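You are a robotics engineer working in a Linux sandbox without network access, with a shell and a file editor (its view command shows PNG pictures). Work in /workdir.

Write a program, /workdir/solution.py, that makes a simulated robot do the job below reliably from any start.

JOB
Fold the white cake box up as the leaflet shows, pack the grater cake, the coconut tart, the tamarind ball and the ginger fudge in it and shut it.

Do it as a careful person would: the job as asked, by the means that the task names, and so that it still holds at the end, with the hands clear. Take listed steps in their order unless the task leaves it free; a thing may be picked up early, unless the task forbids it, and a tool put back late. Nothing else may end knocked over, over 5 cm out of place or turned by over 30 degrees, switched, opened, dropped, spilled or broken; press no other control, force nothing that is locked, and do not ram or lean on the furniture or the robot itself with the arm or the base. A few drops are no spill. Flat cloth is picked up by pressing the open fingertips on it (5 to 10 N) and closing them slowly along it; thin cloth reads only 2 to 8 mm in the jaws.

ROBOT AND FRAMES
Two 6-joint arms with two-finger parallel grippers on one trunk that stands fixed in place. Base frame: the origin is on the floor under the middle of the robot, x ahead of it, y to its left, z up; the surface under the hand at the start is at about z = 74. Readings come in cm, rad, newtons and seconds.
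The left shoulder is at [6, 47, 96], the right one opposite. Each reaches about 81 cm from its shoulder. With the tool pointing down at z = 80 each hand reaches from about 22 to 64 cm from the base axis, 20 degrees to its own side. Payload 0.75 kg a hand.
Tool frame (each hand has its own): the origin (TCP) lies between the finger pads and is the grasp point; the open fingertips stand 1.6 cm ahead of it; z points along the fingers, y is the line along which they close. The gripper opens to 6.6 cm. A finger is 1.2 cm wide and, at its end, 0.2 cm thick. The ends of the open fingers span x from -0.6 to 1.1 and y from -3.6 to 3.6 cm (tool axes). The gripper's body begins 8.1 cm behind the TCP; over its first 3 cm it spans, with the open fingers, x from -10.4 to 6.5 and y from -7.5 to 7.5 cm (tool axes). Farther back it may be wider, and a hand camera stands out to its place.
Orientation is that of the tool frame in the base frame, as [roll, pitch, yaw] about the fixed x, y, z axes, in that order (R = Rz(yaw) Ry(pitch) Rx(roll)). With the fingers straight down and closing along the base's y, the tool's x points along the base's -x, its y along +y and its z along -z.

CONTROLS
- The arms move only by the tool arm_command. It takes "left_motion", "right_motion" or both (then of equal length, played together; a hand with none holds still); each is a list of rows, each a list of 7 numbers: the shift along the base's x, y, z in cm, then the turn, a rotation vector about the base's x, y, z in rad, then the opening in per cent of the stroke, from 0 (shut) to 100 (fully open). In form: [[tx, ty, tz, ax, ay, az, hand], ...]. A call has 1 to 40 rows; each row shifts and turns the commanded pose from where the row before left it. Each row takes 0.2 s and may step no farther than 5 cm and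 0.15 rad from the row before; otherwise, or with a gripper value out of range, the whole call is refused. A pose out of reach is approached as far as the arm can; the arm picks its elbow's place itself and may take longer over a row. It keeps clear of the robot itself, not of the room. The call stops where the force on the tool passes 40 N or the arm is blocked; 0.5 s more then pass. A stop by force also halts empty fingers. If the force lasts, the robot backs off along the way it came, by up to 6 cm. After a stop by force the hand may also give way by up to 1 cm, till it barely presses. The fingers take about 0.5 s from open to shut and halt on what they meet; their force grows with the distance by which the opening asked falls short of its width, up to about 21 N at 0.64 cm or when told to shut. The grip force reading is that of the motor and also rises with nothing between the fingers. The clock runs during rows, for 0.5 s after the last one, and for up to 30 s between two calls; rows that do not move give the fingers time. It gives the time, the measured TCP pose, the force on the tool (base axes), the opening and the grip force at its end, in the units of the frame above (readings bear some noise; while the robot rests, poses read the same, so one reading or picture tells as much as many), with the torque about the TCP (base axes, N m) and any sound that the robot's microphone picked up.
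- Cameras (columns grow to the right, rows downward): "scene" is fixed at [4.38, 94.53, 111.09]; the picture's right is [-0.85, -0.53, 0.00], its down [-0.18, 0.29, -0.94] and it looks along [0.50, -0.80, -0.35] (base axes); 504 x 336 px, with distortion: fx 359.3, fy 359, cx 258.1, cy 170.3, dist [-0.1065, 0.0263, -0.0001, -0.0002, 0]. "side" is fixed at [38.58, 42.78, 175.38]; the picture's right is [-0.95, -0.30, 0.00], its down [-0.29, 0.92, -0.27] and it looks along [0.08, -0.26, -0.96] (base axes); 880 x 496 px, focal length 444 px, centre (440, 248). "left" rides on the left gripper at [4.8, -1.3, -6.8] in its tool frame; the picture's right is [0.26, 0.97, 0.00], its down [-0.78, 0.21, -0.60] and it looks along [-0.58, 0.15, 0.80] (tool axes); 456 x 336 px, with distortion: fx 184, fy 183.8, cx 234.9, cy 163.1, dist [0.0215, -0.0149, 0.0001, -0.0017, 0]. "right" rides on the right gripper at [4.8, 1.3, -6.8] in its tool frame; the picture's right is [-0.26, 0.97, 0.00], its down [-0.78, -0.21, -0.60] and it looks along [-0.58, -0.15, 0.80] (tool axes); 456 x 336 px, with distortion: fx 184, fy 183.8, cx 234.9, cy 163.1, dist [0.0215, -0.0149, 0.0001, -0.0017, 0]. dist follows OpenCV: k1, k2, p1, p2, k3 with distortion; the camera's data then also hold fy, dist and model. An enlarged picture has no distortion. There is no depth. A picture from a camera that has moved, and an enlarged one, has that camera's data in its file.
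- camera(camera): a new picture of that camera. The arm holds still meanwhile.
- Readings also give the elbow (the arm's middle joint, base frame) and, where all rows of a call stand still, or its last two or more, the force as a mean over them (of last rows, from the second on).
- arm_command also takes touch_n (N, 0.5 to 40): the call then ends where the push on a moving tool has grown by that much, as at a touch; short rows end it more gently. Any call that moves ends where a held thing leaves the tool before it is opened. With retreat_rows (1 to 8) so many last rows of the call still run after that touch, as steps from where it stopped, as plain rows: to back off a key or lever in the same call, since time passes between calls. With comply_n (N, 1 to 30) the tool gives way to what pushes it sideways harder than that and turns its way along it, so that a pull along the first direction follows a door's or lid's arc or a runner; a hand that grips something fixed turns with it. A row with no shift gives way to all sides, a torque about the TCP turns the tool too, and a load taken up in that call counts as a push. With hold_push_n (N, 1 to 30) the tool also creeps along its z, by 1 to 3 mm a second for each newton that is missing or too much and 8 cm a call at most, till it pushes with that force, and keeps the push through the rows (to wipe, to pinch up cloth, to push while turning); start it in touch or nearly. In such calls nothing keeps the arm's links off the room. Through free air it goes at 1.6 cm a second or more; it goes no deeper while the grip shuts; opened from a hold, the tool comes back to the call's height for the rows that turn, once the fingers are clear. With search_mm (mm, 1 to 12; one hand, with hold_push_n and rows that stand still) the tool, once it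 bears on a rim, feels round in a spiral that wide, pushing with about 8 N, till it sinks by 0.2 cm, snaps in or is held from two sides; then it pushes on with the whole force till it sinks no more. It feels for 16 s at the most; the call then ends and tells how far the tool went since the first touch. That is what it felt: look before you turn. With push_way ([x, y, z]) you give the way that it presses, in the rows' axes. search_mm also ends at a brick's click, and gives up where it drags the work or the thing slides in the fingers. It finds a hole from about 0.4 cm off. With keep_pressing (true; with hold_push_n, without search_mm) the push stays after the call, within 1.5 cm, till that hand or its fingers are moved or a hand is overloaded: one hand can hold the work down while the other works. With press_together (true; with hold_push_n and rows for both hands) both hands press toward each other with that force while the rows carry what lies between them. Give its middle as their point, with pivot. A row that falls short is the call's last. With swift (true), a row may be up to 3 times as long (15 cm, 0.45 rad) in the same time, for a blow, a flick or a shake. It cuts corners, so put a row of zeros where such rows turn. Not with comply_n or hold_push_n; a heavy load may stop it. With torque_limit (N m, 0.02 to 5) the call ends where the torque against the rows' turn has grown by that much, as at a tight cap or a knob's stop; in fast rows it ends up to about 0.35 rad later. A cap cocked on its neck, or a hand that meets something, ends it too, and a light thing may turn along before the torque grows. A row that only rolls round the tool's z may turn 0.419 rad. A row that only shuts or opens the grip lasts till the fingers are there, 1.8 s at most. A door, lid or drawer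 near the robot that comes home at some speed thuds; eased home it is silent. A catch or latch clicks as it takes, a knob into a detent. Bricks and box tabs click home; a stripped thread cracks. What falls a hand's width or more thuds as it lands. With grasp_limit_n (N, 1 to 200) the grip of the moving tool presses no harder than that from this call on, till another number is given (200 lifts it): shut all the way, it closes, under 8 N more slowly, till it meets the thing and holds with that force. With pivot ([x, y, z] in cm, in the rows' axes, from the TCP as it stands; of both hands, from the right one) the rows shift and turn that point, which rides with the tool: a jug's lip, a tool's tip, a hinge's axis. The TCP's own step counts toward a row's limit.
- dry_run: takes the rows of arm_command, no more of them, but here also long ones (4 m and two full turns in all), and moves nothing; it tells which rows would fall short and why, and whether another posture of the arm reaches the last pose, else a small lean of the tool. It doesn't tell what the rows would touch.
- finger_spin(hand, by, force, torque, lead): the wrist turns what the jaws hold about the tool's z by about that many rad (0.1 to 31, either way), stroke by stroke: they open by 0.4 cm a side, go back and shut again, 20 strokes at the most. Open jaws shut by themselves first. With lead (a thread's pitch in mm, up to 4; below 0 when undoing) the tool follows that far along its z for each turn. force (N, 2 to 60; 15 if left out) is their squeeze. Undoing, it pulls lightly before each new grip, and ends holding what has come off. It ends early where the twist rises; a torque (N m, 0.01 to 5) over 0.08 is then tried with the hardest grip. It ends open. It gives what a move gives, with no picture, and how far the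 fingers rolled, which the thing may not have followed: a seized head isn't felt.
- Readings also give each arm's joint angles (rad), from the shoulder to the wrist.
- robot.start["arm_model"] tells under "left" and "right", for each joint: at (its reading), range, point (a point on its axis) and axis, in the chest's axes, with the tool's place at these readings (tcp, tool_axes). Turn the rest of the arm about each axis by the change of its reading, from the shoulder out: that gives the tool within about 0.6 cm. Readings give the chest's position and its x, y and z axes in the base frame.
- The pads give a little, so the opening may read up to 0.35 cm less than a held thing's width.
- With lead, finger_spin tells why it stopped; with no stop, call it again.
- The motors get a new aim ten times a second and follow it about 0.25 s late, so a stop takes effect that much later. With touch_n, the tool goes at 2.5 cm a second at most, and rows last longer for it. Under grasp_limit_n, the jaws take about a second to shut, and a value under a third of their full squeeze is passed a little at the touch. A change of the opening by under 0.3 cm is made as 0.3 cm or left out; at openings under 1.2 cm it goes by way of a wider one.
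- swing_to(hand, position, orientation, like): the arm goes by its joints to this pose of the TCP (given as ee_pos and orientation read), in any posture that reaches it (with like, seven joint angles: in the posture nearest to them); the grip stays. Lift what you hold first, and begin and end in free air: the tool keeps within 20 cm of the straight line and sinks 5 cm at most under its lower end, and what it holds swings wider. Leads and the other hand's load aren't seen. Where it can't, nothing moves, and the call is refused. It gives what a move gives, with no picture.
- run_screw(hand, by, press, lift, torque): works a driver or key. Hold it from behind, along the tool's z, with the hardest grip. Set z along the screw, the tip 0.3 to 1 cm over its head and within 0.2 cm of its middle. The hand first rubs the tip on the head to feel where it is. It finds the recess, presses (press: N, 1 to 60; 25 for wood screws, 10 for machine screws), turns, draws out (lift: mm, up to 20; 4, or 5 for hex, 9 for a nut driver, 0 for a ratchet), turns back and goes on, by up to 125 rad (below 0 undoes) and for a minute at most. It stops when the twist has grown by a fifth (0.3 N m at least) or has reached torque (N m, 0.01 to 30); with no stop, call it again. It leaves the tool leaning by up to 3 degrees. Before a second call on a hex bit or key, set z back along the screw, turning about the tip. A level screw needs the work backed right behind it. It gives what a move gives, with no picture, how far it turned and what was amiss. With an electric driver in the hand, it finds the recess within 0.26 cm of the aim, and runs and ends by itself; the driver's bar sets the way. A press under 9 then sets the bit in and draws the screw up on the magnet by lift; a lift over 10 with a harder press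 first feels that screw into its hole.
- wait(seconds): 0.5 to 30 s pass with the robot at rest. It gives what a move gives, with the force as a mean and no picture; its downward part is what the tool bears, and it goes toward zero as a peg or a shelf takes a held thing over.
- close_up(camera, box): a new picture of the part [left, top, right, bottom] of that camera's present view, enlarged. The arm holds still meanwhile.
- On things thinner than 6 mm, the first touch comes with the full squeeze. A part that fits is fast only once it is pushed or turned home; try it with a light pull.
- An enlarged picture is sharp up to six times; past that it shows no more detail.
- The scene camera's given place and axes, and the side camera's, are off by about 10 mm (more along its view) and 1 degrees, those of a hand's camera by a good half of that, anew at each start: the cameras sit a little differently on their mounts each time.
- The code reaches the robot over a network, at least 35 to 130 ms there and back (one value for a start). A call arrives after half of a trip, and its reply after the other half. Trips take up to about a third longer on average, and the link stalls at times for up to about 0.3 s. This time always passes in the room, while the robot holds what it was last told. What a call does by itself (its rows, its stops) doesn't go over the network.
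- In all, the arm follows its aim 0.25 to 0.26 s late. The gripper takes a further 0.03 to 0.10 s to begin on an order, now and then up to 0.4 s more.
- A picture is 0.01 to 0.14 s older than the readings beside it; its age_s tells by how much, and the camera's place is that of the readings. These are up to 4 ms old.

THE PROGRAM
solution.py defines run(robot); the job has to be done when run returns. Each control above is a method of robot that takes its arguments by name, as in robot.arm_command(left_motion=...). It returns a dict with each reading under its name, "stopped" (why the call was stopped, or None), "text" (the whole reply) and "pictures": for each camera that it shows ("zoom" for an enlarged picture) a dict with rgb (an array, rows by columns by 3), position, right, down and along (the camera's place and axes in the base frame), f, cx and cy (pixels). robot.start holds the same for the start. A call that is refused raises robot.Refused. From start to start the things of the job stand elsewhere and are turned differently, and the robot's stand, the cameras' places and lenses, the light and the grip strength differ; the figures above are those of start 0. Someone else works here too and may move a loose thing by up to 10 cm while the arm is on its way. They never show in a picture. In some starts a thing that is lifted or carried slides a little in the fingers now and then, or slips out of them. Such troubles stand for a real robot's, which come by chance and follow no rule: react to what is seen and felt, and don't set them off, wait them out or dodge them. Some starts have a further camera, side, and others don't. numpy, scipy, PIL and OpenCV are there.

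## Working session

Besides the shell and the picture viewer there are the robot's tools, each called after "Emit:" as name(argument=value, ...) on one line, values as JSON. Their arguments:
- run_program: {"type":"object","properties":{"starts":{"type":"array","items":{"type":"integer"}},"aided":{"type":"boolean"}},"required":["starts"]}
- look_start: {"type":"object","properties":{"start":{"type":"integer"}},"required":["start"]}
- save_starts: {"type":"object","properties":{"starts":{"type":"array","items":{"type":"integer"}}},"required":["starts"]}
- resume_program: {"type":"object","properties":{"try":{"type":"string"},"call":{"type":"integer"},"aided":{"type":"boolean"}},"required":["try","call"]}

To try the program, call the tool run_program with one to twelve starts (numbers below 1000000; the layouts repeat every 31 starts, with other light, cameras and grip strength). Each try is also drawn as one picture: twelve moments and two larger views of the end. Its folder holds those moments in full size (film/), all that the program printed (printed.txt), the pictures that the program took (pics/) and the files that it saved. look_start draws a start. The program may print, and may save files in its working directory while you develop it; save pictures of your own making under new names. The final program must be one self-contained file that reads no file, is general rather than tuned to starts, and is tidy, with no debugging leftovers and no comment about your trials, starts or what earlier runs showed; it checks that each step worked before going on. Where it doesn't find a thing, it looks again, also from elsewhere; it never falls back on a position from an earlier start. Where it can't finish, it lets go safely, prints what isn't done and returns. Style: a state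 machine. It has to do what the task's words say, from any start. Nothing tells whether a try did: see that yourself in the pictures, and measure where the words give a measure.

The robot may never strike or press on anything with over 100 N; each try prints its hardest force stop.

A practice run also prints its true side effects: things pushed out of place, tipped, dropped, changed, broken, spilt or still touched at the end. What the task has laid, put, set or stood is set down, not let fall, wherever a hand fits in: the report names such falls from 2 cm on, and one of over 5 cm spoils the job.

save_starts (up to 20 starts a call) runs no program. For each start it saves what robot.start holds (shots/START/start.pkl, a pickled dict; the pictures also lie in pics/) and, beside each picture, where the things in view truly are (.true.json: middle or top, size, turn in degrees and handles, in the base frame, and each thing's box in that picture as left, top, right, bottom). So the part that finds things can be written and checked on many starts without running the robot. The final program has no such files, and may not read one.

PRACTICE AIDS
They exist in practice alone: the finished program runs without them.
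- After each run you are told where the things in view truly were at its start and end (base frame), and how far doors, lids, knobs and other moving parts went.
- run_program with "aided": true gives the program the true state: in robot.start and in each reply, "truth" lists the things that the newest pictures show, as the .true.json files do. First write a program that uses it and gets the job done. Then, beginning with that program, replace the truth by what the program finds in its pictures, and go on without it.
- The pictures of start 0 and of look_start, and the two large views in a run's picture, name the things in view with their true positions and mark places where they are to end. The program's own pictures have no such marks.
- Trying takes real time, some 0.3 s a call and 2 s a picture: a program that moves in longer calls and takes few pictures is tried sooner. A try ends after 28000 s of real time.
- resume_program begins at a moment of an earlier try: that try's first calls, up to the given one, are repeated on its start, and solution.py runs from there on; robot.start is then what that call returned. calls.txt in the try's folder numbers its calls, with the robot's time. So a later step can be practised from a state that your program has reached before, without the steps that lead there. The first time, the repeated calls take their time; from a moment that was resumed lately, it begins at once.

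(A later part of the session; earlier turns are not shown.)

```bash
cd /workdir; cat src/room.py src/ways.py src/bench.py
```

```text
# ---------------------------------------------------------------- leaflet, table, tray and sweets

TRAY, TRAY_FLOOR = np.array([18., 19., 1.2]), .4


def find_sheet(views, origin, yaw, corners, radius, turn):
    """Place and turn of a pale four-sided thing, given its corners in its own axes; and how well it fits, 0 to 1."""
    sides = np.roll(corners, -1, 0) - corners
    border = np.concatenate([corners + sides * k for k in np.linspace(.05, .95, 12)])
    inward = np.tile([unit(side) for side in np.roll(sides, -1, 0)], (12, 1))
    for step in (1.5, .3):
        points = np.r_[border + max(step, .5) * inward, border - max(step, .5) * inward] @ yawed(yaw).T + origin
        signs = np.repeat([1., -1.], len(border))
        score, shift, by = search(views, lambda view: (points, signs), origin, radius, turn, step)
        origin, yaw, radius, turn = origin + shift, yaw + by, 1.8, 5.4
    return origin, yaw, score / (sum(view.sample(view.known, view.project(points)[None]).sum() for view in views) + 20)


class Room:
    """What the arms must keep off: the table, the robot's stand and the leaflet on its easel."""
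    LEAFLET = np.array([[0, -21, 0], [0, 21, 0], [15.1, 21, 26.2], [15.1, -21, 26.2]])

    def __init__(self):
        self.foot, self.facing, self.corner = None, None, np.zeros(2)

    def find_leaflet(self, views):
        foot, yaw, fit = find_sheet(views, np.array([68., 33., TABLE]), 0, self.LEAFLET, 21, 27)
        if fit > .3:
            self.foot, self.facing = foot, yawed(yaw)

    def find_table(self, views):
        """Find the near edge and the right end of the table, where its green begins."""
        for axis, across, along in ((0, np.arange(10., 45), np.arange(-15., 50)), (1, np.arange(-48., -12), np.arange(36., 62))):
            cells = np.stack(np.meshgrid(across, along, TABLE), -1)[:, :, 0][..., [axis, 1 - axis, 2]]
            green = sum(view.sample(np.float32((view.colour[..., 1] - view.colour[..., 0] > .15) * view.known), view.project(cells))
                        for view in views).sum(0)
            self.corner[axis] = across[3 + np.correlate(green, [-1, -1, -1, 0, 1, 1, 1]).argmax()]

    def inside(self, points):
        """How far points lie inside the table's near edge and its right end."""
        return (np.asarray(points)[..., :2] - self.corner).min()

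    def leaflet_at(self, y):
        """The x of the leaflet's foot."""
        return self.foot[0] - (y - self.foot[1]) * self.facing[1, 0] / self.facing[0, 0]

    def off_leaflet(self, points):
        if self.foot is None:
            return np.inf
        x, y, z = ((points - self.foot) @ self.facing).T
        return np.maximum.reduce([z * .5 - x * .866, np.abs(y) - 21, z - 26.2]).min()

    def clearance(self, points):
        stand = np.maximum(points[:, 0] - 19, points[:, 2] - 86).min()
        return min((points[:, 2].min() - TABLE) / 3, stand / 8, self.off_leaflet(points) / 8)


def find_tray(views, near, yaw, radius, turn):
    corners = np.array([[-.5, -.5, 1], [.5, -.5, 1], [.5, .5, 1], [-.5, .5, 1]]) * TRAY
    return find_sheet(views, np.r_[near[:2], TABLE], yaw, corners, radius, turn)


def ring(*levels):
    angles = np.linspace(0, 2 * np.pi, 16, endpoint=False)
    return np.array([[r * np.cos(a), r * np.sin(a), z] for r, z in levels for a in angles])


def block(x, y, z):
    return np.array([[a * x / 2, b * y / 2, c * z] for a in (-1, 1) for b in (-1, 1) for c in (0, 1)])


# name: (corners of its solid, log of red over green and of green over blue)
SWEETS = {'coconut tart': (ring((2.1, 0), (2.55, 1.3), (1.5, 2.1)), (.23, .3)),
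          'grater cake': (block(4.2, 4.2, 2.2), (.45, -.17)),
          'ginger fudge': (block(5, 3, 2), (.39, .55)),
          'tamarind ball': (ring((.9, 0), (1.5, .6), (1.65, 1.3), (1.4, 2), (.6, 2.6)), (.23, .13))}


def patches(mask):
    """The connected parts of a mask without its specks and threads, largest first."""
    count, parts, sizes, _ = cv2.connectedComponentsWithStats(cv2.morphologyEx(np.uint8(mask), cv2.MORPH_OPEN, np.ones((4, 4))))
    return [parts == k for k in sorted(range(1, count), key=lambda k: -sizes[k, cv2.CC_STAT_AREA])]


def cuts(mask, warmth):
    """A patch whole, and cut by colour into each two sweets that might touch in it."""
    yield [mask]
    smooth = cv2.blur(warmth, (3, 3))
    for a, b in combinations([np.array(colour) for _, colour in SWEETS.values()], 2):
        side = (smooth - (a + b) / 2) @ (a - b) > 0
        halves = patches(mask & side)[:1] + patches(mask & ~side)[:1]
        if len(halves) == 2:
            yield halves


def match_sweet(view, mask, warmth, floor):
    """Which sweet a patch is, by its colour and shape: (fit from 0 to 1, name, place, yaw)."""
    colour, middle = np.median(warmth[mask], axis=0), np.argwhere(mask).mean(0)[::-1]
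    place, fits = view.on_plane([middle], floor + 1.1)[0] - 1.1 * UP, [(0, None, None, 0)]
    for name, (solid, tint) in SWEETS.items():
        unlike = max(0, np.linalg.norm(colour - tint) - .1) * 2
        for yaw in range(0, 180 * (unlike < .3), 4 if len(solid) == 8 else 180):
            for _ in range(3):
                hull = cv2.convexHull(np.float32(view.project(solid @ yawed(yaw).T + place)))
                m = cv2.moments(hull)
                seen, drawn = view.on_plane([middle, np.array([m['m10'], m['m01']]) / (m['m00'] + 1e-9)], floor + 1.1)
                place = place + seen - drawn
            drawn = cv2.fillConvexPoly(np.zeros(mask.shape, np.uint8), np.int32(hull * 8), 1, shift=3) > 0
            fits.append(((drawn & mask).sum() / (drawn | mask).sum() - unlike, name, place, yaw))
    return max(fits, key=lambda fit: fit[0])


def find_sweets(view, room, floor):
    """The sweets that a picture shows well, standing at the height of a floor: name -> (place, yaw)."""
    warmth = view.colour[..., :2] - view.colour[..., 1:]
    warm = np.uint8((warmth[..., 0] > .1) & (view.colour[..., 0] > -2.1))
    fits = []
    for mask in patches(cv2.morphologyEx(warm, cv2.MORPH_CLOSE, np.ones((2, 2)))):
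        place = view.on_plane([np.argwhere(mask).mean(0)[::-1]], floor + 1.1)[0]
        if room.inside(place) > 0 and np.linalg.norm(place - view.eye) < 48 and mask.mean() < .1:
            readings = ([match_sweet(view, part, warmth, floor) for part in parts] for parts in cuts(mask, warmth))
            whole = next(readings)
            fits += whole if whole[0][0] > .75 else max([whole, *readings], key=lambda parts: np.mean([part[0] for part in parts]))
    return {name: (place, yaw) for fit, name, place, yaw in sorted(fits, key=lambda fit: fit[0]) if fit > .55}


# ---------------------------------------------------------------- ways of the hands

OUTER, MIDDLE, INNER = 1, 0, -1
BACK, LID = PANELS['back wall'][1][1], PANELS['lid'][1][1]
FRONT = ('front wall', 'wall top', 'inner wall')
OVERLAP, HOLD = 1.8, 2.8
SPOTS = {'grater cake': (3.1, 2.2), 'ginger fudge': (-3.1, 3), 'coconut tart': (-3, -2.9), 'tamarind ball': (3.2, -3)}
SWAYS = (0, -10, 10, -20, 20, -30, 30)


class Section:
    """Hand poses in a cut across a crease. A point is (out from the crease, up); a lean tips the hand outward,
    a sway tips it along the crease, and a flip rolls it half round."""

    def __init__(self, point, axes, sway=0, flip=False):
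        self.point, self.axes, self.sway, self.flip = point, axes, sway, flip

    def place(self, point):
        return self.point + self.axes @ [-point[0], 0, point[1]]

    def at(self, point, lean=0, opening=0, finger=OUTER, rows=1):
        """The pose that puts one fingertip, or the middle between both, at a point."""
        (c, s), (cos, sin) = polar(lean), polar(self.sway)
        across = self.axes @ [c, 0, s]
        R = frame(self.axes @ [cos * s, sin, -cos * c], across) @ (FLIP if self.flip else np.eye(3))
        return self.place(point) + finger * across * opening / 2 - TIP * R[:, 2], R, opening, rows

    def pinch(self, angle, radius, opening=0, rows=1, height=CARD / 2):
        """The pose of fingers astride a panel folded by an angle, their tips at a radius from the crease."""
        return self.at(polar(angle, radius) + [0, height], 90 - angle, opening, MIDDLE, rows)

    def local(self, place):
        return ((place - self.point) @ self.axes)[::2] * [-1, 1]

    def where(self, hand, finger=OUTER):
        across = hand.R[:, 1] * np.sign(hand.R[:, 1] @ self.axes[:, 0])
        return self.local(hand.tip - finger * across * hand.width / 2)


def above(pose, height):
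    return (pose[0] + height * UP, *pose[1:3])


def stay(rows):
    return None, None, None, rows


def swayed(sways=SWAYS, cost=.003):
    return {(sway, flip): abs(sway) * cost for sway in sways for flip in (False, True)}


def pointing(spot, heading, lean, flip, opening=0.):
    """Both fingertips level at a spot, the fingers pointing down and toward a heading."""
    return Section(spot, yawed(heading - 90), lean, flip).at((0, 0), 0, opening, MIDDLE)


def press_way(spot, heading, lean, flip):
    pose = pointing(spot, heading, lean, flip)
    return [above(pose, 7), above(pose, 1.2), pose]


def slide_way(spot, goal, *variant):
    pose = pointing(spot, *variant)
    return [above(pose, 8), above(pose, 1), pointing(goal, *variant)]


def lid_way(box, sway, flip):
    """Up to the far edge of the flat lid with the open fingers, and round with that edge."""
    cut, length = Section(*box.crease('lid'), sway, flip), DEPTH['lid'] + DEPTH['lid flap']
    return [cut.at(point, 20, STROKE) for point in ((length + 1, 7), (length + .8, .3), polar(58, length))]


def front_way(box, sway, flip):
    """Under the raised front edge of the blank, and shut on it."""
    edge = box.at(-4, -18.87, CARD / 2, 'inner wall')
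    cut, height = Section(np.r_[edge[:2], TABLE], yawed(box.yaw + 90), sway, flip), edge[2] - TABLE
    z = max(.7, height - 2.6)
    out = .5 - (height - z) * np.tan(np.radians(40))
    return [cut.at((out + 2.5, z + 4), 40, STROKE), cut.at((out + 2.5, z), 40, STROKE), cut.at((out, z), 40, STROKE),
            cut.at((out - .4, z + 1), 40, 0, rows=8), cut.at((out, z + 10), 40, 0)]


def catch_way(box, down, name, top, along, sway, end_sway, flip):
    """Astride a panel's raised edge, shut on it, and round with it about its crease, which by then lies as in `down`."""
    angle, depth, radius = box.folds[name], DEPTH[name], DEPTH[name] - OVERLAP
    cut, lean = Section(*box.crease(name, along), sway, flip), np.clip(75 - angle, 10, 25)
    back = polar(90 - lean)
    under = polar(angle, depth) + [0, CARD / 2] + polar(-lean, np.interp(angle, (20, 60), (.6, 1.5))) - (depth - radius + .2) * back
    under += max(0, TABLE + .5 - cut.place(under)[2]) * np.array([.1, 1])
    way = [cut.at(point, lean, STROKE) for point in (under + 6 * back + [.7, 0], under + [.7, 0], under)]
    way.append(cut.pinch(90 - lean, radius, rows=12))
    for a in (86, 98, 110, min(top, 122), 100 if top > 122 else 70):
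        cut = Section(*down.crease(name, along), np.interp(a, (70, 98), (sway, end_sway)), flip)
        way.append(cut.pinch(a, radius, height=.3))
    return way + (flatten_way(cut, depth, top) if top > 122 else [cut.pinch(70, r, 3.5, 3) for r in (radius, radius + 9)])


def flatten_way(cut, depth, top):
    """The inner finger goes to stand on the card, while the outer one sweeps a standing panel over and lets it rise."""
    def span(point, rows=4):
        d = point - np.array([-5.1, CARD])
        return cut.at(point, -np.degrees(np.arctan2(d[1], d[0])), min(np.linalg.norm(d), STROKE), rows=rows)
    radius = depth - 1.15
    way = [(*above(span((.7, radius - .4)), .6), 10), span((-1.2, radius - .6))]
    way += [span(polar(angle, radius + .1) + [0, CARD], 5) for angle in (144, 152, top)]
    return way + [cut.at(point, 0, 4, rows=4) for point in (polar(130, depth - .6), (1.2, depth - .5), (1.2, 10))]


def ear_way(box, name, top, sway, end_sway, flip):
    """Astride a standing ear from above, shut on it, round about its upright crease and back to square."""
    side, end = np.sign(PANELS[name][3][1])
    corner, angle = box.at(side * 8.15, end * 8.33, CARD / 2), box.folds[name]
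    slant = np.clip(88 - box.folds[PANELS[name][0]], 0, 10)
    up = box.axes @ np.insert(polar(90 - slant) * [side, 1], 1, 0)

    def pose(a, height, opening, rows=1):
        along, (c, s) = spin(up * np.radians(a) * side * end) @ box.axes[:, 1] * end, polar(np.interp(a, (20, 90), (sway, end_sway)))
        R = frame(s * along - c * up, np.cross(up, along)) @ (FLIP if flip else np.eye(3))
        return corner + up * height + along * np.interp(a, (30, 120), (4., 4.4)) - TIP * R[:, 2], R, opening, rows
    wide = np.interp(angle, (70, 100), (4.5, 3))
    way = [pose(angle, 9, wide), pose(angle, 2.9, wide), pose(angle, 2.9, 0, 6)]
    return way + [pose(a, 2.9, 0, 2) for a in (*np.linspace(angle, top, 11)[1:], *np.linspace(top, 95, 4)[1:])]


def carry_way(box, goal, along, sway, flip):
    """Astride the left side wall, shut on it, and on with it to a new stand."""
    here, there = (Section(*b.crease('left side', along), sway, flip) for b in (box, goal))
    angle = np.clip(box.folds['left side'], 80, 95)
    return [here.pinch(angle, 9, 3.5), here.pinch(angle, 2.6, 3.5), here.pinch(angle, 2.6, rows=6), there.pinch(angle, 2.6, rows=10)]


def scoop_way(box, sway, flip):
    """Under the edge of the flat front with the open fingers, up with it, and back. A bent front is propped up by its wall."""
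    cut, length = Section(*box.crease('front wall'), sway, flip), 10.2
    if box.folds['wall top'] + box.folds['inner wall'] > 40:
        out = max(cut.local(box.at(0, -18.87, 0, 'inner wall'))[0], 5.2) + 2
        points = [(out + 2, 8), (out, .4), (4.6, .6)] + [polar(a, 4.1) + [.2, 0] for a in (20, 35, 50, 70, 92)]
        return [cut.at(point, 48, rows=3) for point in points + [(6, 5), (12, 11.5)]]
    points = [(length + 1.7, 7), (length + 1.7, .4)] + [polar(a, length) - polar(48, .9) for a in (9, 15, 25, 35, 47)]
    points += [polar(58, 9), polar(73, 8.4), polar(88, 7.8), polar(98, 7.5), (8, 6.5), (12, 11.5)]
    return [cut.at(point, 42, 6.5, rows=2) for point in points]


def roll_way(box, sway, flip):
    """Astride the inner wall, shut on it, up with the front wall and on over the top."""
    cut = Section(*box.crease('front wall'), sway, flip)
    point = cut.local(box.at(0, PANELS['inner wall'][1][1] - HOLD, CARD / 2, 'inner wall'))
    finger = np.clip(sum(box.folds[name] for name in FRONT), 68, 135)
    way = [cut.at(point + polar(finger, d), 90 - finger, w, MIDDLE, n) for d, w, n in ((7, 5, 1), (0, 5, 1), (0, 0, 8))]
    for wall, inner in ((60, 78), (74, 90), (84, 104), (92, 118), (98, 131), (102, 143), (104, 154)):
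        point = polar(wall, DEPTH['front wall']) + polar(inner, DEPTH['wall top'] + HOLD) + [0, CARD / 2]
        way.append(cut.at(point, 90 - max(inner, finger), 0, MIDDLE, 2))
    return way


def hand_over_way(cut, pinched):
    """From the pinch on the rolled-over inner wall: the outer finger keeps it down while the other comes out from under it."""
    hinge = pinched - polar(154, HOLD)
    return [cut.at(hinge + polar(angle, HOLD) + [0, .4], lean, opening, OUTER, rows) for angle, lean, opening, rows in
            ((163, -50, 1.2, 3), (170, -30, 3, 5), (176, -10, 4, 3), (180, 14, 4, 5), (180, 14, 0, 12), (180, 0, 0, 4))]


def tuck_way(cut, out):
    """The inner finger stays on the inner wall, the outer one steps over the front wall, and both go down astride."""
    way = [cut.at((out, z), lean, opening, INNER, rows) for z, lean, opening, rows in
           ((5.6, -32, 0, 6), (5.6, -32, 5.5, 16), (5.5, -15, 5.5, 4), (5.5, 18, 5.5, 7))]
    return way + [cut.at((.2, z), lean, opening, OUTER, 5) for z, lean, opening in ((3.7, 22, 3.6), (3.4, 14, 3), (2.9, 4, 2.6), (2.2, 0, 3), (1, 0, 3))]


def rock_way(cut, leans):
    """Shut on the doubled front wall and rock, which lifts the tabs over the base and then pulls them into their slots."""
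    return [(*cut.at((.25, 1), lean, 1.)[:2], 0, 6) for lean in leans]


def pack_way(box, name, place, yaw, heading, turn, lean, flip):
    """Astride a sweet, up with it, over the box's wall and down; the hand keeps its lean, so the sweet stays level."""
    def grasp(spot, toward, opening):
        p, R, *_ = pointing(spot + 1.3 * UP, toward, lean, flip)
        return p + .6 * R[:, 2], R, opening
    solid = SWEETS[name][0]
    heading += wrapped(4 * (yaw - heading)) / 4 * (len(solid) == 8)
    width = np.ptp(solid @ yawed(heading - yaw)[:, 1])
    pick, held = (grasp(place, heading, opening) for opening in (min(width + 2.6, STROKE), 0))
    put, free = (grasp(box.at(*SPOTS[name], CARD + .3), box.yaw + 90 + turn, opening) for opening in (0, width + .9))
    return [above(pick, 8), above(pick, 2.4), pick, above(held, 8), above(put, 7.5), above(put, 2), put, free, above(free, 9)]


def wall_way(box, sway, flip):
    """Under the far end of the lid with shut fingers, and up and along it till the back wall stands."""
    cut = Section(*box.crease('back wall'), sway, flip)
    low = np.clip(cut.local(box.crease('lid flap')[0])[1] - 1.6, .5, 3.5)
    points = [((26, 9), 46), ((25.5, low + 1.5), 46), ((23.3, low), 46), ((20, low), 46), ((19, 3.7), 50),
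              ((13, 9), 55), ((7.8, 9.3), 55), ((3.9, 8.5), 55), ((1.6, 7.4), 55), ((-1.8, 7.3), 47)]
    return [cut.at(point, lean, rows=3) for point, lean in points]


def lower_way(box, sway, flip):
    """On from the standing wall: one finger bears down on the lid while the other stands behind the wall."""
    cut = Section(*box.crease('back wall'), sway, flip)

    def fork(lid, behind, rows):
        ahead = STROKE * polar(35)[0] - behind
        return cut.at((-ahead, 5.2 + ahead / np.tan(np.radians(lid))), 35, STROKE, INNER, rows)
    return [cut.at((-4.2, 8.3), 40, rows=4), fork(53, 2.1, 8), fork(58, 1.3, 4), fork(64, .6, 5), fork(80, .6, 8), fork(87, .6, 6)]


def stop_way(box, turn, lean, flip):
    """The right hand's way: behind the front wall as a stop, then up to the lid's flap, in with it, and away."""
    def on_flap(lid, flap, radius):
        return box.folded({'back wall': 88, 'lid': lid, 'lid flap': flap}).at(0, 29.86 + radius, -.45, 'lid flap')
    lid, flap = np.clip(box.closure - 92, 58, 64) if box.closure < 163 else 78, min(box.folds['lid flap'], 70)
    spots = [box.at(0, y, z) for y, z in ((-13, 9), (-11, 4), (-9.2, 4), (-14, 4.5), (-14, 11.5))]
    spots += [on_flap(lid, angle, 2.7) for angle in (flap - 35, flap, 85, 112)] + [on_flap(79, 115, 2), on_flap(84, 110, 1.5), box.at(0, -12, 9)]
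    return [(*pointing(spot, box.yaw + 90 + turn, lean, flip, 3)[:3], rows) for spot, rows in zip(spots, [4] * 9 + [8, 6, 4])]


# ---------------------------------------------------------------- looking and reaching

class Bench(Rig):
    """The robot with its eyes on the box, and the moves that many steps share."""
    GAZE = unit([-.36, 0, .93])

    def __init__(self, robot):
        super().__init__(robot)
        self.tracker = Tracker({hand.name: hand.kin for hand in self.hands})
        self.first = [self.view(name, picture) for name, picture in robot.start['pictures'].items()]
        self.fixed = [view for view in self.first if view.joints is None]
        self.busy, self.lifted, self.settled = set(), False, {}

    box = property(lambda self: self.tracker.box)
    headroom = property(lambda self: max(self.box.corners()[:, 2].max() - TABLE + 4, 9))

    def view(self, name, picture):
        hand = next((hand for hand in self.hands if hand.name == name), None)
        return self.tracker.aim(View(name, picture, hand.joints, hand in getattr(self, 'busy', ())) if hand else View(name, picture))

    def photo(self, name):
        return self.view(name, self.call('camera', camera=name)['pictures'][name])

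    def close_ups(self, points):
        """Enlarged pictures from the fixed cameras of the space round some points."""
        views = []
        for view in self.fixed:
            pixels = self.tracker.aim(view).project(points[:, None] + np.r_[np.eye(3), -np.eye(3)] * 4).reshape(-1, 2)
            low, high = np.clip(pixels.min(0), 0, view.size - 40), np.clip(pixels.max(0), 40, view.size)
            reply = self.call('close_up', camera=view.name, box=[int(x) for x in (*low, *np.maximum(high, low + 40))])
            views.append(self.view(view.name, reply['pictures']['zoom']))
        return views

    def expect(self, box=None, folds=(), **doubts):
        self.tracker.expect(box, lift=1.5 * self.lifted, folds={**self.settled, **dict(folds)}, **doubts)

    def look(self, *hands, outcomes=({},)):
        """Bring the estimate of the box up to date; by default every hand that is near it takes a picture."""
        self.expect()
        corners = np.concatenate([self.box.folded({name: folds[name][0] for name in folds}).corners() for folds in outcomes])
        hands = hands or [hand for hand in self.hands if np.linalg.norm(corners - hand.p, axis=1).min() < 25]
        views = self.close_ups(corners) + [self.photo(hand.name) for hand in hands]
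        if not self.tracker.update(views, outcomes):
            raise Setback('the box is not where it was')
        return views

    def viewpoints(self, hand, target, distance):
        """Poses, with their joints, from which a hand's camera looks at a target."""
        other = self.right if hand is self.left else self.left
        for lean, heading, roll in product((5, 22, 40), range(0, 360, 40), range(0, 360, 40)):
            R = yawed(heading) @ spin([0, -np.radians(lean), 0]) @ yawed(roll - heading) @ HANGING
            p = target - distance * R @ self.GAZE
            q = hand.kin.posture(p, R)
            apart = min(np.linalg.norm((p - k * R[:, 2] - other.p + k * other.R[:, 2])[:2]) for k in (0, 15))
            if hand.kin.margin(q, p, R) > .2 and abs(q[3]) < 1.4 and abs(q[5]) < 2.2 and p[2] > TABLE + 10 and apart > 20:
                yield (p, R, STROKE), q

    def watch(self, hand, target, distance, worth):
        """Fly to the viewpoint of a target that is worth most."""
        choices = list(self.viewpoints(hand, target, distance))
        if not choices:
            return False
        hand.fly(max(choices, key=lambda choice: worth(*choice))[0], self.headroom)
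        return True

    def withdraw(self, hand):
        """Take a hand up and out of the other one's way."""
        self.busy.discard(hand)
        place = np.array([36., -18., 96.] if hand is self.right else [34., 36., 98.])
        place[2] = max(place[2], TABLE + self.headroom) if self.box else 100
        hand.fly((place, HANGING, STROKE), self.headroom if self.box else 26)

    def approach(self, hand, way, variants, look=None):
        """Choose the best variant of way(box, ...), fly to its start, and lay it out anew on a look from there."""
        for _ in range(3):
            score, variant = hand.kin.best(partial(way, self.box), variants)
            if score < -.35:
                raise Setback('no way for the %s arm' % hand.name)
            start = way(self.box, *variant)[0]
            hand.fly(start, self.headroom)
            (look or self.look)()
            poses = way(self.box, *variant)
            if np.linalg.norm(poses[0][0] - start[0]) < 2.5:
                hand.reach(poses[0], .6)
                return poses, variant
        raise Setback('the box keeps moving')

    @staticmethod
    def presses(hand, spot, headings=(0, -40, 40, -80, 80), leans=(0, 10, 20, 28, 35, 42)):
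        """Variants (heading, lean, flip) for pressing on a spot, leaning about the way from the shoulder."""
        d = spot - hand.kin.shoulder
        return {(np.degrees(np.arctan2(d[1], d[0])) + turn, lean, flip): lean * .002 + abs(turn) * .0003
                for turn in headings for lean in leans for flip in (False, True)}

    def hold_down(self, hand, panel, x, y, force, variants=None):
        """Press on a panel with shut fingertips, and keep pressing."""
        def way(box, *variant):
            return press_way(box.at(x, y, CARD, panel), *variant)
        poses, _ = self.approach(hand, way, variants or self.presses(hand, self.box.at(x, y)))
        hand.reach(poses[1], .3)
        hand.press(force, 8 + int(4 * (poses[2][0][2] - TABLE - TIP)), keep_pressing=True)
        self.busy.add(hand)

    def lift_off(self, hand, height=9):
        self.busy.discard(hand)
        hand.shift(height * UP)

    def slide(self, hand, poses, force):
        """Set the fingertips on a flat thing and slide it over the table."""
        hand.reach(poses[1], .4)
        hand.press(force, 6)
        p, R = poses[2][:2]
        for _ in range(3):
            rest = np.linalg.norm((p - hand.p)[:2])
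            if rest > .4:
                hand.push([(np.r_[p[:2], hand.p[2]], R, None, int(rest / 1.2) + 2)], force)
        hand.shift(9 * UP)
```

```bash
cd /workdir; sed -n 1,330p src/job.py
```

```text
# ---------------------------------------------------------------- the job

SIDES = ('right side', 'left side')
BACK_EARS, FRONT_EARS = ('left back ear', 'right back ear'), ('right front ear', 'left front ear')
WINGS = ('right lid wing', 'left lid wing')
ENDS, CLOSED = (-16.5, 31.8), 174

# How the front and the lid may stand after a step: name -> (angle, doubt)
ROLLED = {'front wall': (89.5, 1.5), 'wall top': (78, 5), 'inner wall': (101, 5)}
FRONTS = [ROLLED] + [{name: (angle, 9) for name, angle in zip(FRONT, angles)}
                     for angles in ((2, 5, 9), (47, 5, 8), (42, 38, 12), (15, 52, 12), (50, 58, 42))]
SHUT = {'back wall': (88, 2), 'lid': (94, 3), 'lid flap': (85, 2)}
AJAR = {'back wall': (86, 3), 'lid': (80, 4), 'lid flap': (88, 8)}
LIDS = [SHUT, AJAR] + [{'back wall': (wall, 9), 'lid': (lid, 9), 'lid flap': (55, 9)} for wall, lid in ((35, 12), (48, 32), (50, 55))]


class Job(Bench):
    """The states of the job. Each one ends with a look, so that what follows rests on what has really come about."""

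    def __init__(self, robot):
        super().__init__(robot)
        self.done, self.tries = set(), Counter()
        self.tray, self.home, self.sweets, self.grasp = None, None, {}, None

    # ------------------------------------------------------------ getting ready

    def find_blank(self):
        views, self.first = self.first, None
        if not views:
            self.withdraw(self.right)
            for y in (18, 36):
                self.left.fly((np.array([40., y + 8 * np.random.rand(), 104]), yawed(np.random.uniform(-30, 30)) @ HANGING, STROKE), 28)
                views = (views or []) + [self.photo('left')]
            views += [self.photo(view.name) for view in self.fixed]
        if self.tracker.find_blank(views) and self.tracker.share > .72:
            self.room.find_leaflet(views)
            self.room.find_table(views)
            if self.room.foot is not None:
                self.done.add('found')

    def calibrate(self, hand, spots):
        """Learn the errors of an arm's joints from pictures of the blank in unlike postures."""
        used = [hand.q]
        for x, y, distance in spots:
            def worth(pose, q):
                return min(np.linalg.norm((q - other) * [1, 1, 1, 1, 1, .4]) for other in used) - .25 * np.abs(q - hand.q).max()
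            if self.watch(hand, self.box.at(x, y), distance, worth):
                used.append(hand.q)
                self.tracker.expect(slide=.05, turn=.1, bend=0)
                view = self.photo(hand.name)
                if not self.tracker.update([view]):
                    self.look(hand)

    def learn_left(self):
        self.withdraw(self.right)
        self.look()
        self.calibrate(self.left, ((0, 6, 24), (0, -8, 17), (0, 22, 17), (0, 2, 15), (0, 12, 20), (0, -4, 22)))
        self.done.add('left learnt')

    def learn_right(self):
        self.withdraw(self.left)
        self.calibrate(self.right, ((0, -12, 26), (0, -12, 17), (0, -8, 21), (0, -15, 15), (0, -10, 18)))
        self.withdraw(self.right)
        self.done.add('right learnt')

    def draw_blank(self, y, goal):
        """Draw the flat blank over the table by one of its ends."""
        def way(box, *variant):
            return slide_way(box.at(0, y, CARD), goal + CARD * UP, *variant)
        poses, _ = self.approach(self.left, way, self.presses(self.left, self.box.at(0, y)))
        self.slide(self.left, poses, 5)
        self.expect(self.box.drawn(y, goal), slide=1.5, turn=4)
        self.look()

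    def lift_lid(self):
        """Bend the lid up a little, so that pressing on it will raise the front of the blank."""
        left, length = self.left, DEPTH['lid'] + DEPTH['lid flap']
        self.withdraw(left)
        self.hold_down(self.right, 'inner wall', 0, -16.5, 13)
        poses, _ = self.approach(left, lid_way, swayed((0, -10, 10), .01))
        cut = Section(*self.box.crease('lid'))
        left.reach(poses[1])
        left.press(3, 6)
        left.push([(left.p + cut.axes @ [2.3, 0, 0], None, None, 12)], 1.5)
        angles = (0, 4, 9, 16, 25, 35, 47, 58)
        for a, b in zip(angles, angles[1:]):
            step = cut.place(polar(b, length)) - cut.place(polar(a, length))
            left.push([(left.p + step, None, None, 5)], 4, cut.point - cut.place(polar((a + b) / 2)))
        left.move([(left.p + cut.axes @ [-6, 0, -4], None, None, 5), (left.p + cut.axes @ [-10, 0, -3], None, None)])
        self.expect(slide=.6, turn=2, folds={'lid': (14, 10), 'lid flap': (2, 5)})
        self.withdraw(self.right)
        self.look()

    def take_front(self):
        """Press the lid down so that the front rises, and take its edge with the right hand."""
        left, right = self.left, self.right
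        self.hold_down(left, 'lid', 0, 25, 5)
        self.lifted, rise = True, self.box.folds['lid']
        tipped = self.box.folded({'lid': 0}).tipped('lid', rise * .35)
        self.expect(tipped, slide=.5, folds={'lid': (rise * .55, 4), 'back wall': (-2, 3)})
        self.look()
        poses, _ = self.approach(right, front_way, swayed())
        right.reach(poses[1], .3)
        right.reach(poses[2], .3)
        right.move(poses[3:4])
        self.busy = {right}
        left.shift(10 * UP)
        self.expect(self.box.level(), slide=.6, turn=2, folds={'lid': (10, 5), 'front wall': (5, 5), 'wall top': (11, 8), 'inner wall': (18, 10)})
        if right.width < .1:
            raise Setback('the front edge was missed')
        self.look()
        self.grasp = self.box.axes.T @ (right.tip - self.box.origin)

    holding_front = property(lambda self: self.right in self.busy and .08 < self.right.width < 1.2 and self.grasp is not None)

    def front_at(self, box, rows, lean=0.):
        """The right hand's pose that holds the front edge of a box."""
        R = spin(box.axes[:, 0] * np.radians(lean)) @ self.right.R
        return box.at(*self.grasp) - TIP * R[:, 2], R, None, rows

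    def ramp(self):
        """Raise the front of the blank till the edges of the sides stand clear of the table."""
        flat = self.box.level().folded({'lid': 0, 'back wall': 0})
        ramp = flat.tipped('lid', 17)
        self.right.move([self.front_at(ramp, 9)])
        self.lifted = True
        self.expect(ramp, slide=1, turn=2, folds={'lid': (16, 5), 'back wall': (0, 4), 'wall top': (6, 5), 'inner wall': (21, 5)}, bend=3)
        self.look()

    def turn_up(self, name, alongs, top):
        """Catch a panel's raised edge between the left fingers, roll it up and press it over so far that it springs back upright."""
        left, right = self.left, self.right

        def flat(box):
            return box.level().folded({'lid': 0, 'back wall': 0})

        def way(box, *variant):
            return catch_way(box, flat(box), name, top, *variant)
        variants = {(along, sway, end, flip): .02 * k + abs(sway) * .002 + abs(sway - end) * .003 + abs(end) * .001
                    for k, along in enumerate(alongs) for sway, flip in swayed() if sway > -30 for end in {sway, 0}}
        poses, _ = self.approach(left, way, variants)
        left.move(poses[1:2])
        left.reach(poses[2])
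        left.move(poses[3:4])
        if left.width < .1:
            raise Setback('the %s was missed' % name)
        down = flat(self.box)
        self.move({left: [(*poses[4][:3], 10)], **({right: [self.front_at(down, 10)]} if self.lifted else {})})
        self.lifted = False
        left.push(poses[5:8], 4)
        left.move(poses[8:10])
        if poses[11:]:
            left.press(8, 5)
            left.push(poses[10:12], 8)
            left.push(poses[11:13], 9)
            left.push(poses[13:14] + [stay(6)], 11, keep_pressing=True)
            self.call('wait', seconds=8)
        left.move(poses[14:] or poses[10:])
        ears = {ear: (-16, 11) for ear in PANELS if PANELS[ear][0] == name}
        held = {'wall top': (12, 5), 'inner wall': (32, 5), **ears} if name in SIDES else {}
        self.expect(down, slide=.7, turn=2, bend=2, folds={name: (.6 * top - 3, 28), 'lid': (8, 6), 'back wall': (0, 3), **held})
        self.look()

    def raise_side(self, name):
        if self.box.folds[name] < 35:
            self.ramp()
        self.turn_up(name, (-2, -.5), 170)

    def turn_ear(self, name):
        left = self.left

        def way(box, *variant):
            return ear_way(box, name, 163, *variant)
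        variants = {(sway, end, flip): (abs(sway) + abs(sway - end) + abs(end)) * .002
                    for sway, end, flip in product((0, 15, -15), (0, 15, -15), (False, True))}
        poses, _ = self.approach(left, way, variants)
        left.reach(poses[1], .25)
        left.move(poses[2:3])
        if left.width < .1:
            raise Setback('the %s was missed' % name)
        left.move(poses[3:13] + [stay(8)])
        left.move(poses[13:])
        left.shift(-.7 * UP, rows=3)
        left.let_go(3, 8)
        self.expect(slide=.5, turn=2, bend=2, folds={name: (80, 28)})
        self.look()

    def soften_back(self):
        """Bend the back crease once, since a fresh one is stiffer than the lid's and would not rise before it."""
        left, right = self.left, self.right
        self.hold_down(left, 'back wall', 0, 12.4, 10, {(self.box.yaw - 90 + turn, lean, flip): abs(turn) * .003 + abs(lean - 20) * .003
                                                        for turn in (0, -20, 20) for lean in (12, 20, 28) for flip in (False, True)})
        flat = self.box
        arc = [self.front_at(flat.tipped('back wall', angle), 2, angle / 6) for angle in np.linspace(0, 48, 8)]
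        arc = [pose for pose in arc if right.kin.margin(right.kin.posture(*pose[:2]), *pose[:2]) > 0]
        right.move(arc[1:] + [stay(5)])
        right.move(arc[-2::-1])
        left.shift(10 * UP)
        self.busy.discard(left)
        self.done.add('back softened')
        self.expect(slide=.7, turn=2, bend=3, folds={'back wall': (8, 7), 'lid': (8, 6)})
        self.look()

    def release_front(self):
        self.right.let_go(4, 5)
        self.grasp = None
        self.withdraw(self.right)
        self.expect(slide=.5, turn=2, folds={'wall top': (6, 6), 'inner wall': (12, 10)})
        self.look()

    # ------------------------------------------------------------ the front

    def carry(self, goal):
        """Slide the box to a new stand by its left side."""
        left = self.left
        self.withdraw(self.right)

        def way(box, *variant):
            return carry_way(box, goal, *variant)
        variants = {(along, sway, flip): abs(along - 3) * .01 + abs(sway) * .003 for along in (3, 0) for sway, flip in swayed(SWAYS[:5])}
        poses, _ = self.approach(left, way, variants)
        left.reach(poses[1], .3)
        left.move(poses[2:])
        left.reach(poses[3], .3)
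        left.let_go(3.5, 8)
        self.expect(self.box.stood(*goal.origin[:2], goal.yaw), slide=1, turn=4, bend=2)
        self.look()

    def stand_off(self):
        """Bring the left hand over the lid, where it leaves the front to the right hand."""
        self.busy.discard(self.left)
        self.left.fly((self.box.at(0, 14, self.headroom + 7), self.left.R, STROKE), self.headroom)

    def turn_front_ear(self, name):
        """Turn an ear in while the right hand keeps the front wall flat under it."""
        side, yaw = np.sign(PANELS[name][3][1][0]), self.box.yaw
        self.stand_off()
        variants = {(yaw + 88 - 12 * side + turn, lean, flip): abs(turn) * .003 + abs(lean - 38) * .01 + .05 * flip
                    for turn in (0, -15, 15) for lean in (32, 38, 44) for flip in (False, True)}
        self.hold_down(self.right, 'front wall', -5.7 if side > 0 else 6.7, -12.8, 8, variants)
        self.turn_ear(name)
        self.stand_off()
        self.busy.discard(self.right)
        self.right.shift(8 * UP)

    def lift_front(self):
        """Scoop up the flat front with the right hand while the left one holds the base."""
        right = self.right
        self.withdraw(right)
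        self.hold_down(self.left, 'base', 0, 4.5, 12, self.presses(self.left, self.box.at(0, 4.5), leans=(10, 20, 28)))
        poses, _ = self.approach(right, scoop_way, swayed())
        right.reach(poses[1], .3)
        right.press(3, 6)
        right.push([(right.p + self.box.axes @ [0, 2.4, 0], None, None, 10)], 1.5)
        right.move(poses[2:-2] + [stay(8)])
        right.move(poses[-2:])
        self.busy.clear()
        self.left.shift(12 * UP)
        self.withdraw(right)
        self.expect(slide=.5, turn=2, bend=4, folds={'front wall': (45, 12)})
        self.look()

    def roll_front(self):
        """Raise the front wall, roll its top and the inner wall over the ears and click the tabs home."""
        left = self.left
        self.withdraw(self.right)
        poses, variant = self.approach(left, roll_way, swayed(SWAYS[:5]))
        left.reach(poses[1], .3)
        left.move(poses[2:5])
        left.push(poses[5:], 4)
        self.busy, cut = {left}, Section(*self.box.crease('front wall'), *variant)
        left.move(hand_over_way(cut, cut.where(left, MIDDLE)))
        self.expect(self.box.stood(*self.box.at(0, 1.9)[:2], self.box.yaw), slide=1, turn=3,
                    folds={'front wall': (78, 10), 'wall top': (66, 8), 'inner wall': (28, 12)})
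        self.look()
        if self.box.folds['front wall'] < 60:
            raise Setback('the front wall fell back')
        cut = Section(*self.box.crease('front wall'), *variant)
        poses = tuck_way(cut, cut.where(left, INNER)[0])
        for part in (poses[:4], poses[4:5], poses[5:7], poses[7:]):
            left.move(part)
        left.reach(poses[-1], .4)
        self.clicks = 0
        for _ in range(3):
            left.move(rock_way(cut, (0, 11)))
            if left.width < .55:
                raise Setback('the inner wall slipped away')
            left.push(rock_way(cut, (0, -14)), 6)
            if self.clicks >= 2:
                break
        left.move([(None, None, 3.5, 3), (left.p + 8 * UP, None, None, 3)])
        self.busy.clear()
        self.expect(slide=.7, turn=2, bend=3)
        self.look(outcomes=[ROLLED] if self.clicks >= 2 else FRONTS)

    def seat_front(self):
        """Press on the rolled wall's top, so that its tabs sit fully in their slots."""
        for x in (0, 4.5, -4.5):
            self.hold_down(self.left, 'wall top', x, -13.95, 15, {(self.box.yaw - 90, 0, flip): 0 for flip in (False, True)})
            self.lift_off(self.left)
            if self.clicks >= 2:
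                break
        self.look(outcomes=[ROLLED] if self.clicks >= 2 else FRONTS)
        if self.rolled:
            self.settled = {'wall top': (86, 1), 'inner wall': (93, 1), **dict.fromkeys(FRONT[:1] + FRONT_EARS + SIDES, (89.7, .3))}
            self.done.add('front seated')

    rolled = property(lambda self: self.box.folds['front wall'] > 82 and sum(self.box.folds[name] for name in FRONT) > 250)

    # ------------------------------------------------------------ the lid

    def hold_box(self):
        if self.right not in self.busy:
            self.stand_off()
            self.hold_down(self.right, 'base', 0, -2, 11)

    def raise_wing(self, name):
        self.hold_box()
        self.turn_up(name, (24, 22), 174)

    def raise_flap(self, name):
        """Fold the flap up, but not for good: its spring against the front wall is what will hold the lid shut."""
        self.hold_box()
        self.turn_up(name, (0, -3, 3), 122)

    def stand_wall(self):
        """Raise the back wall by the lid with the left hand; gives the variant of its way."""
        left = self.left
```

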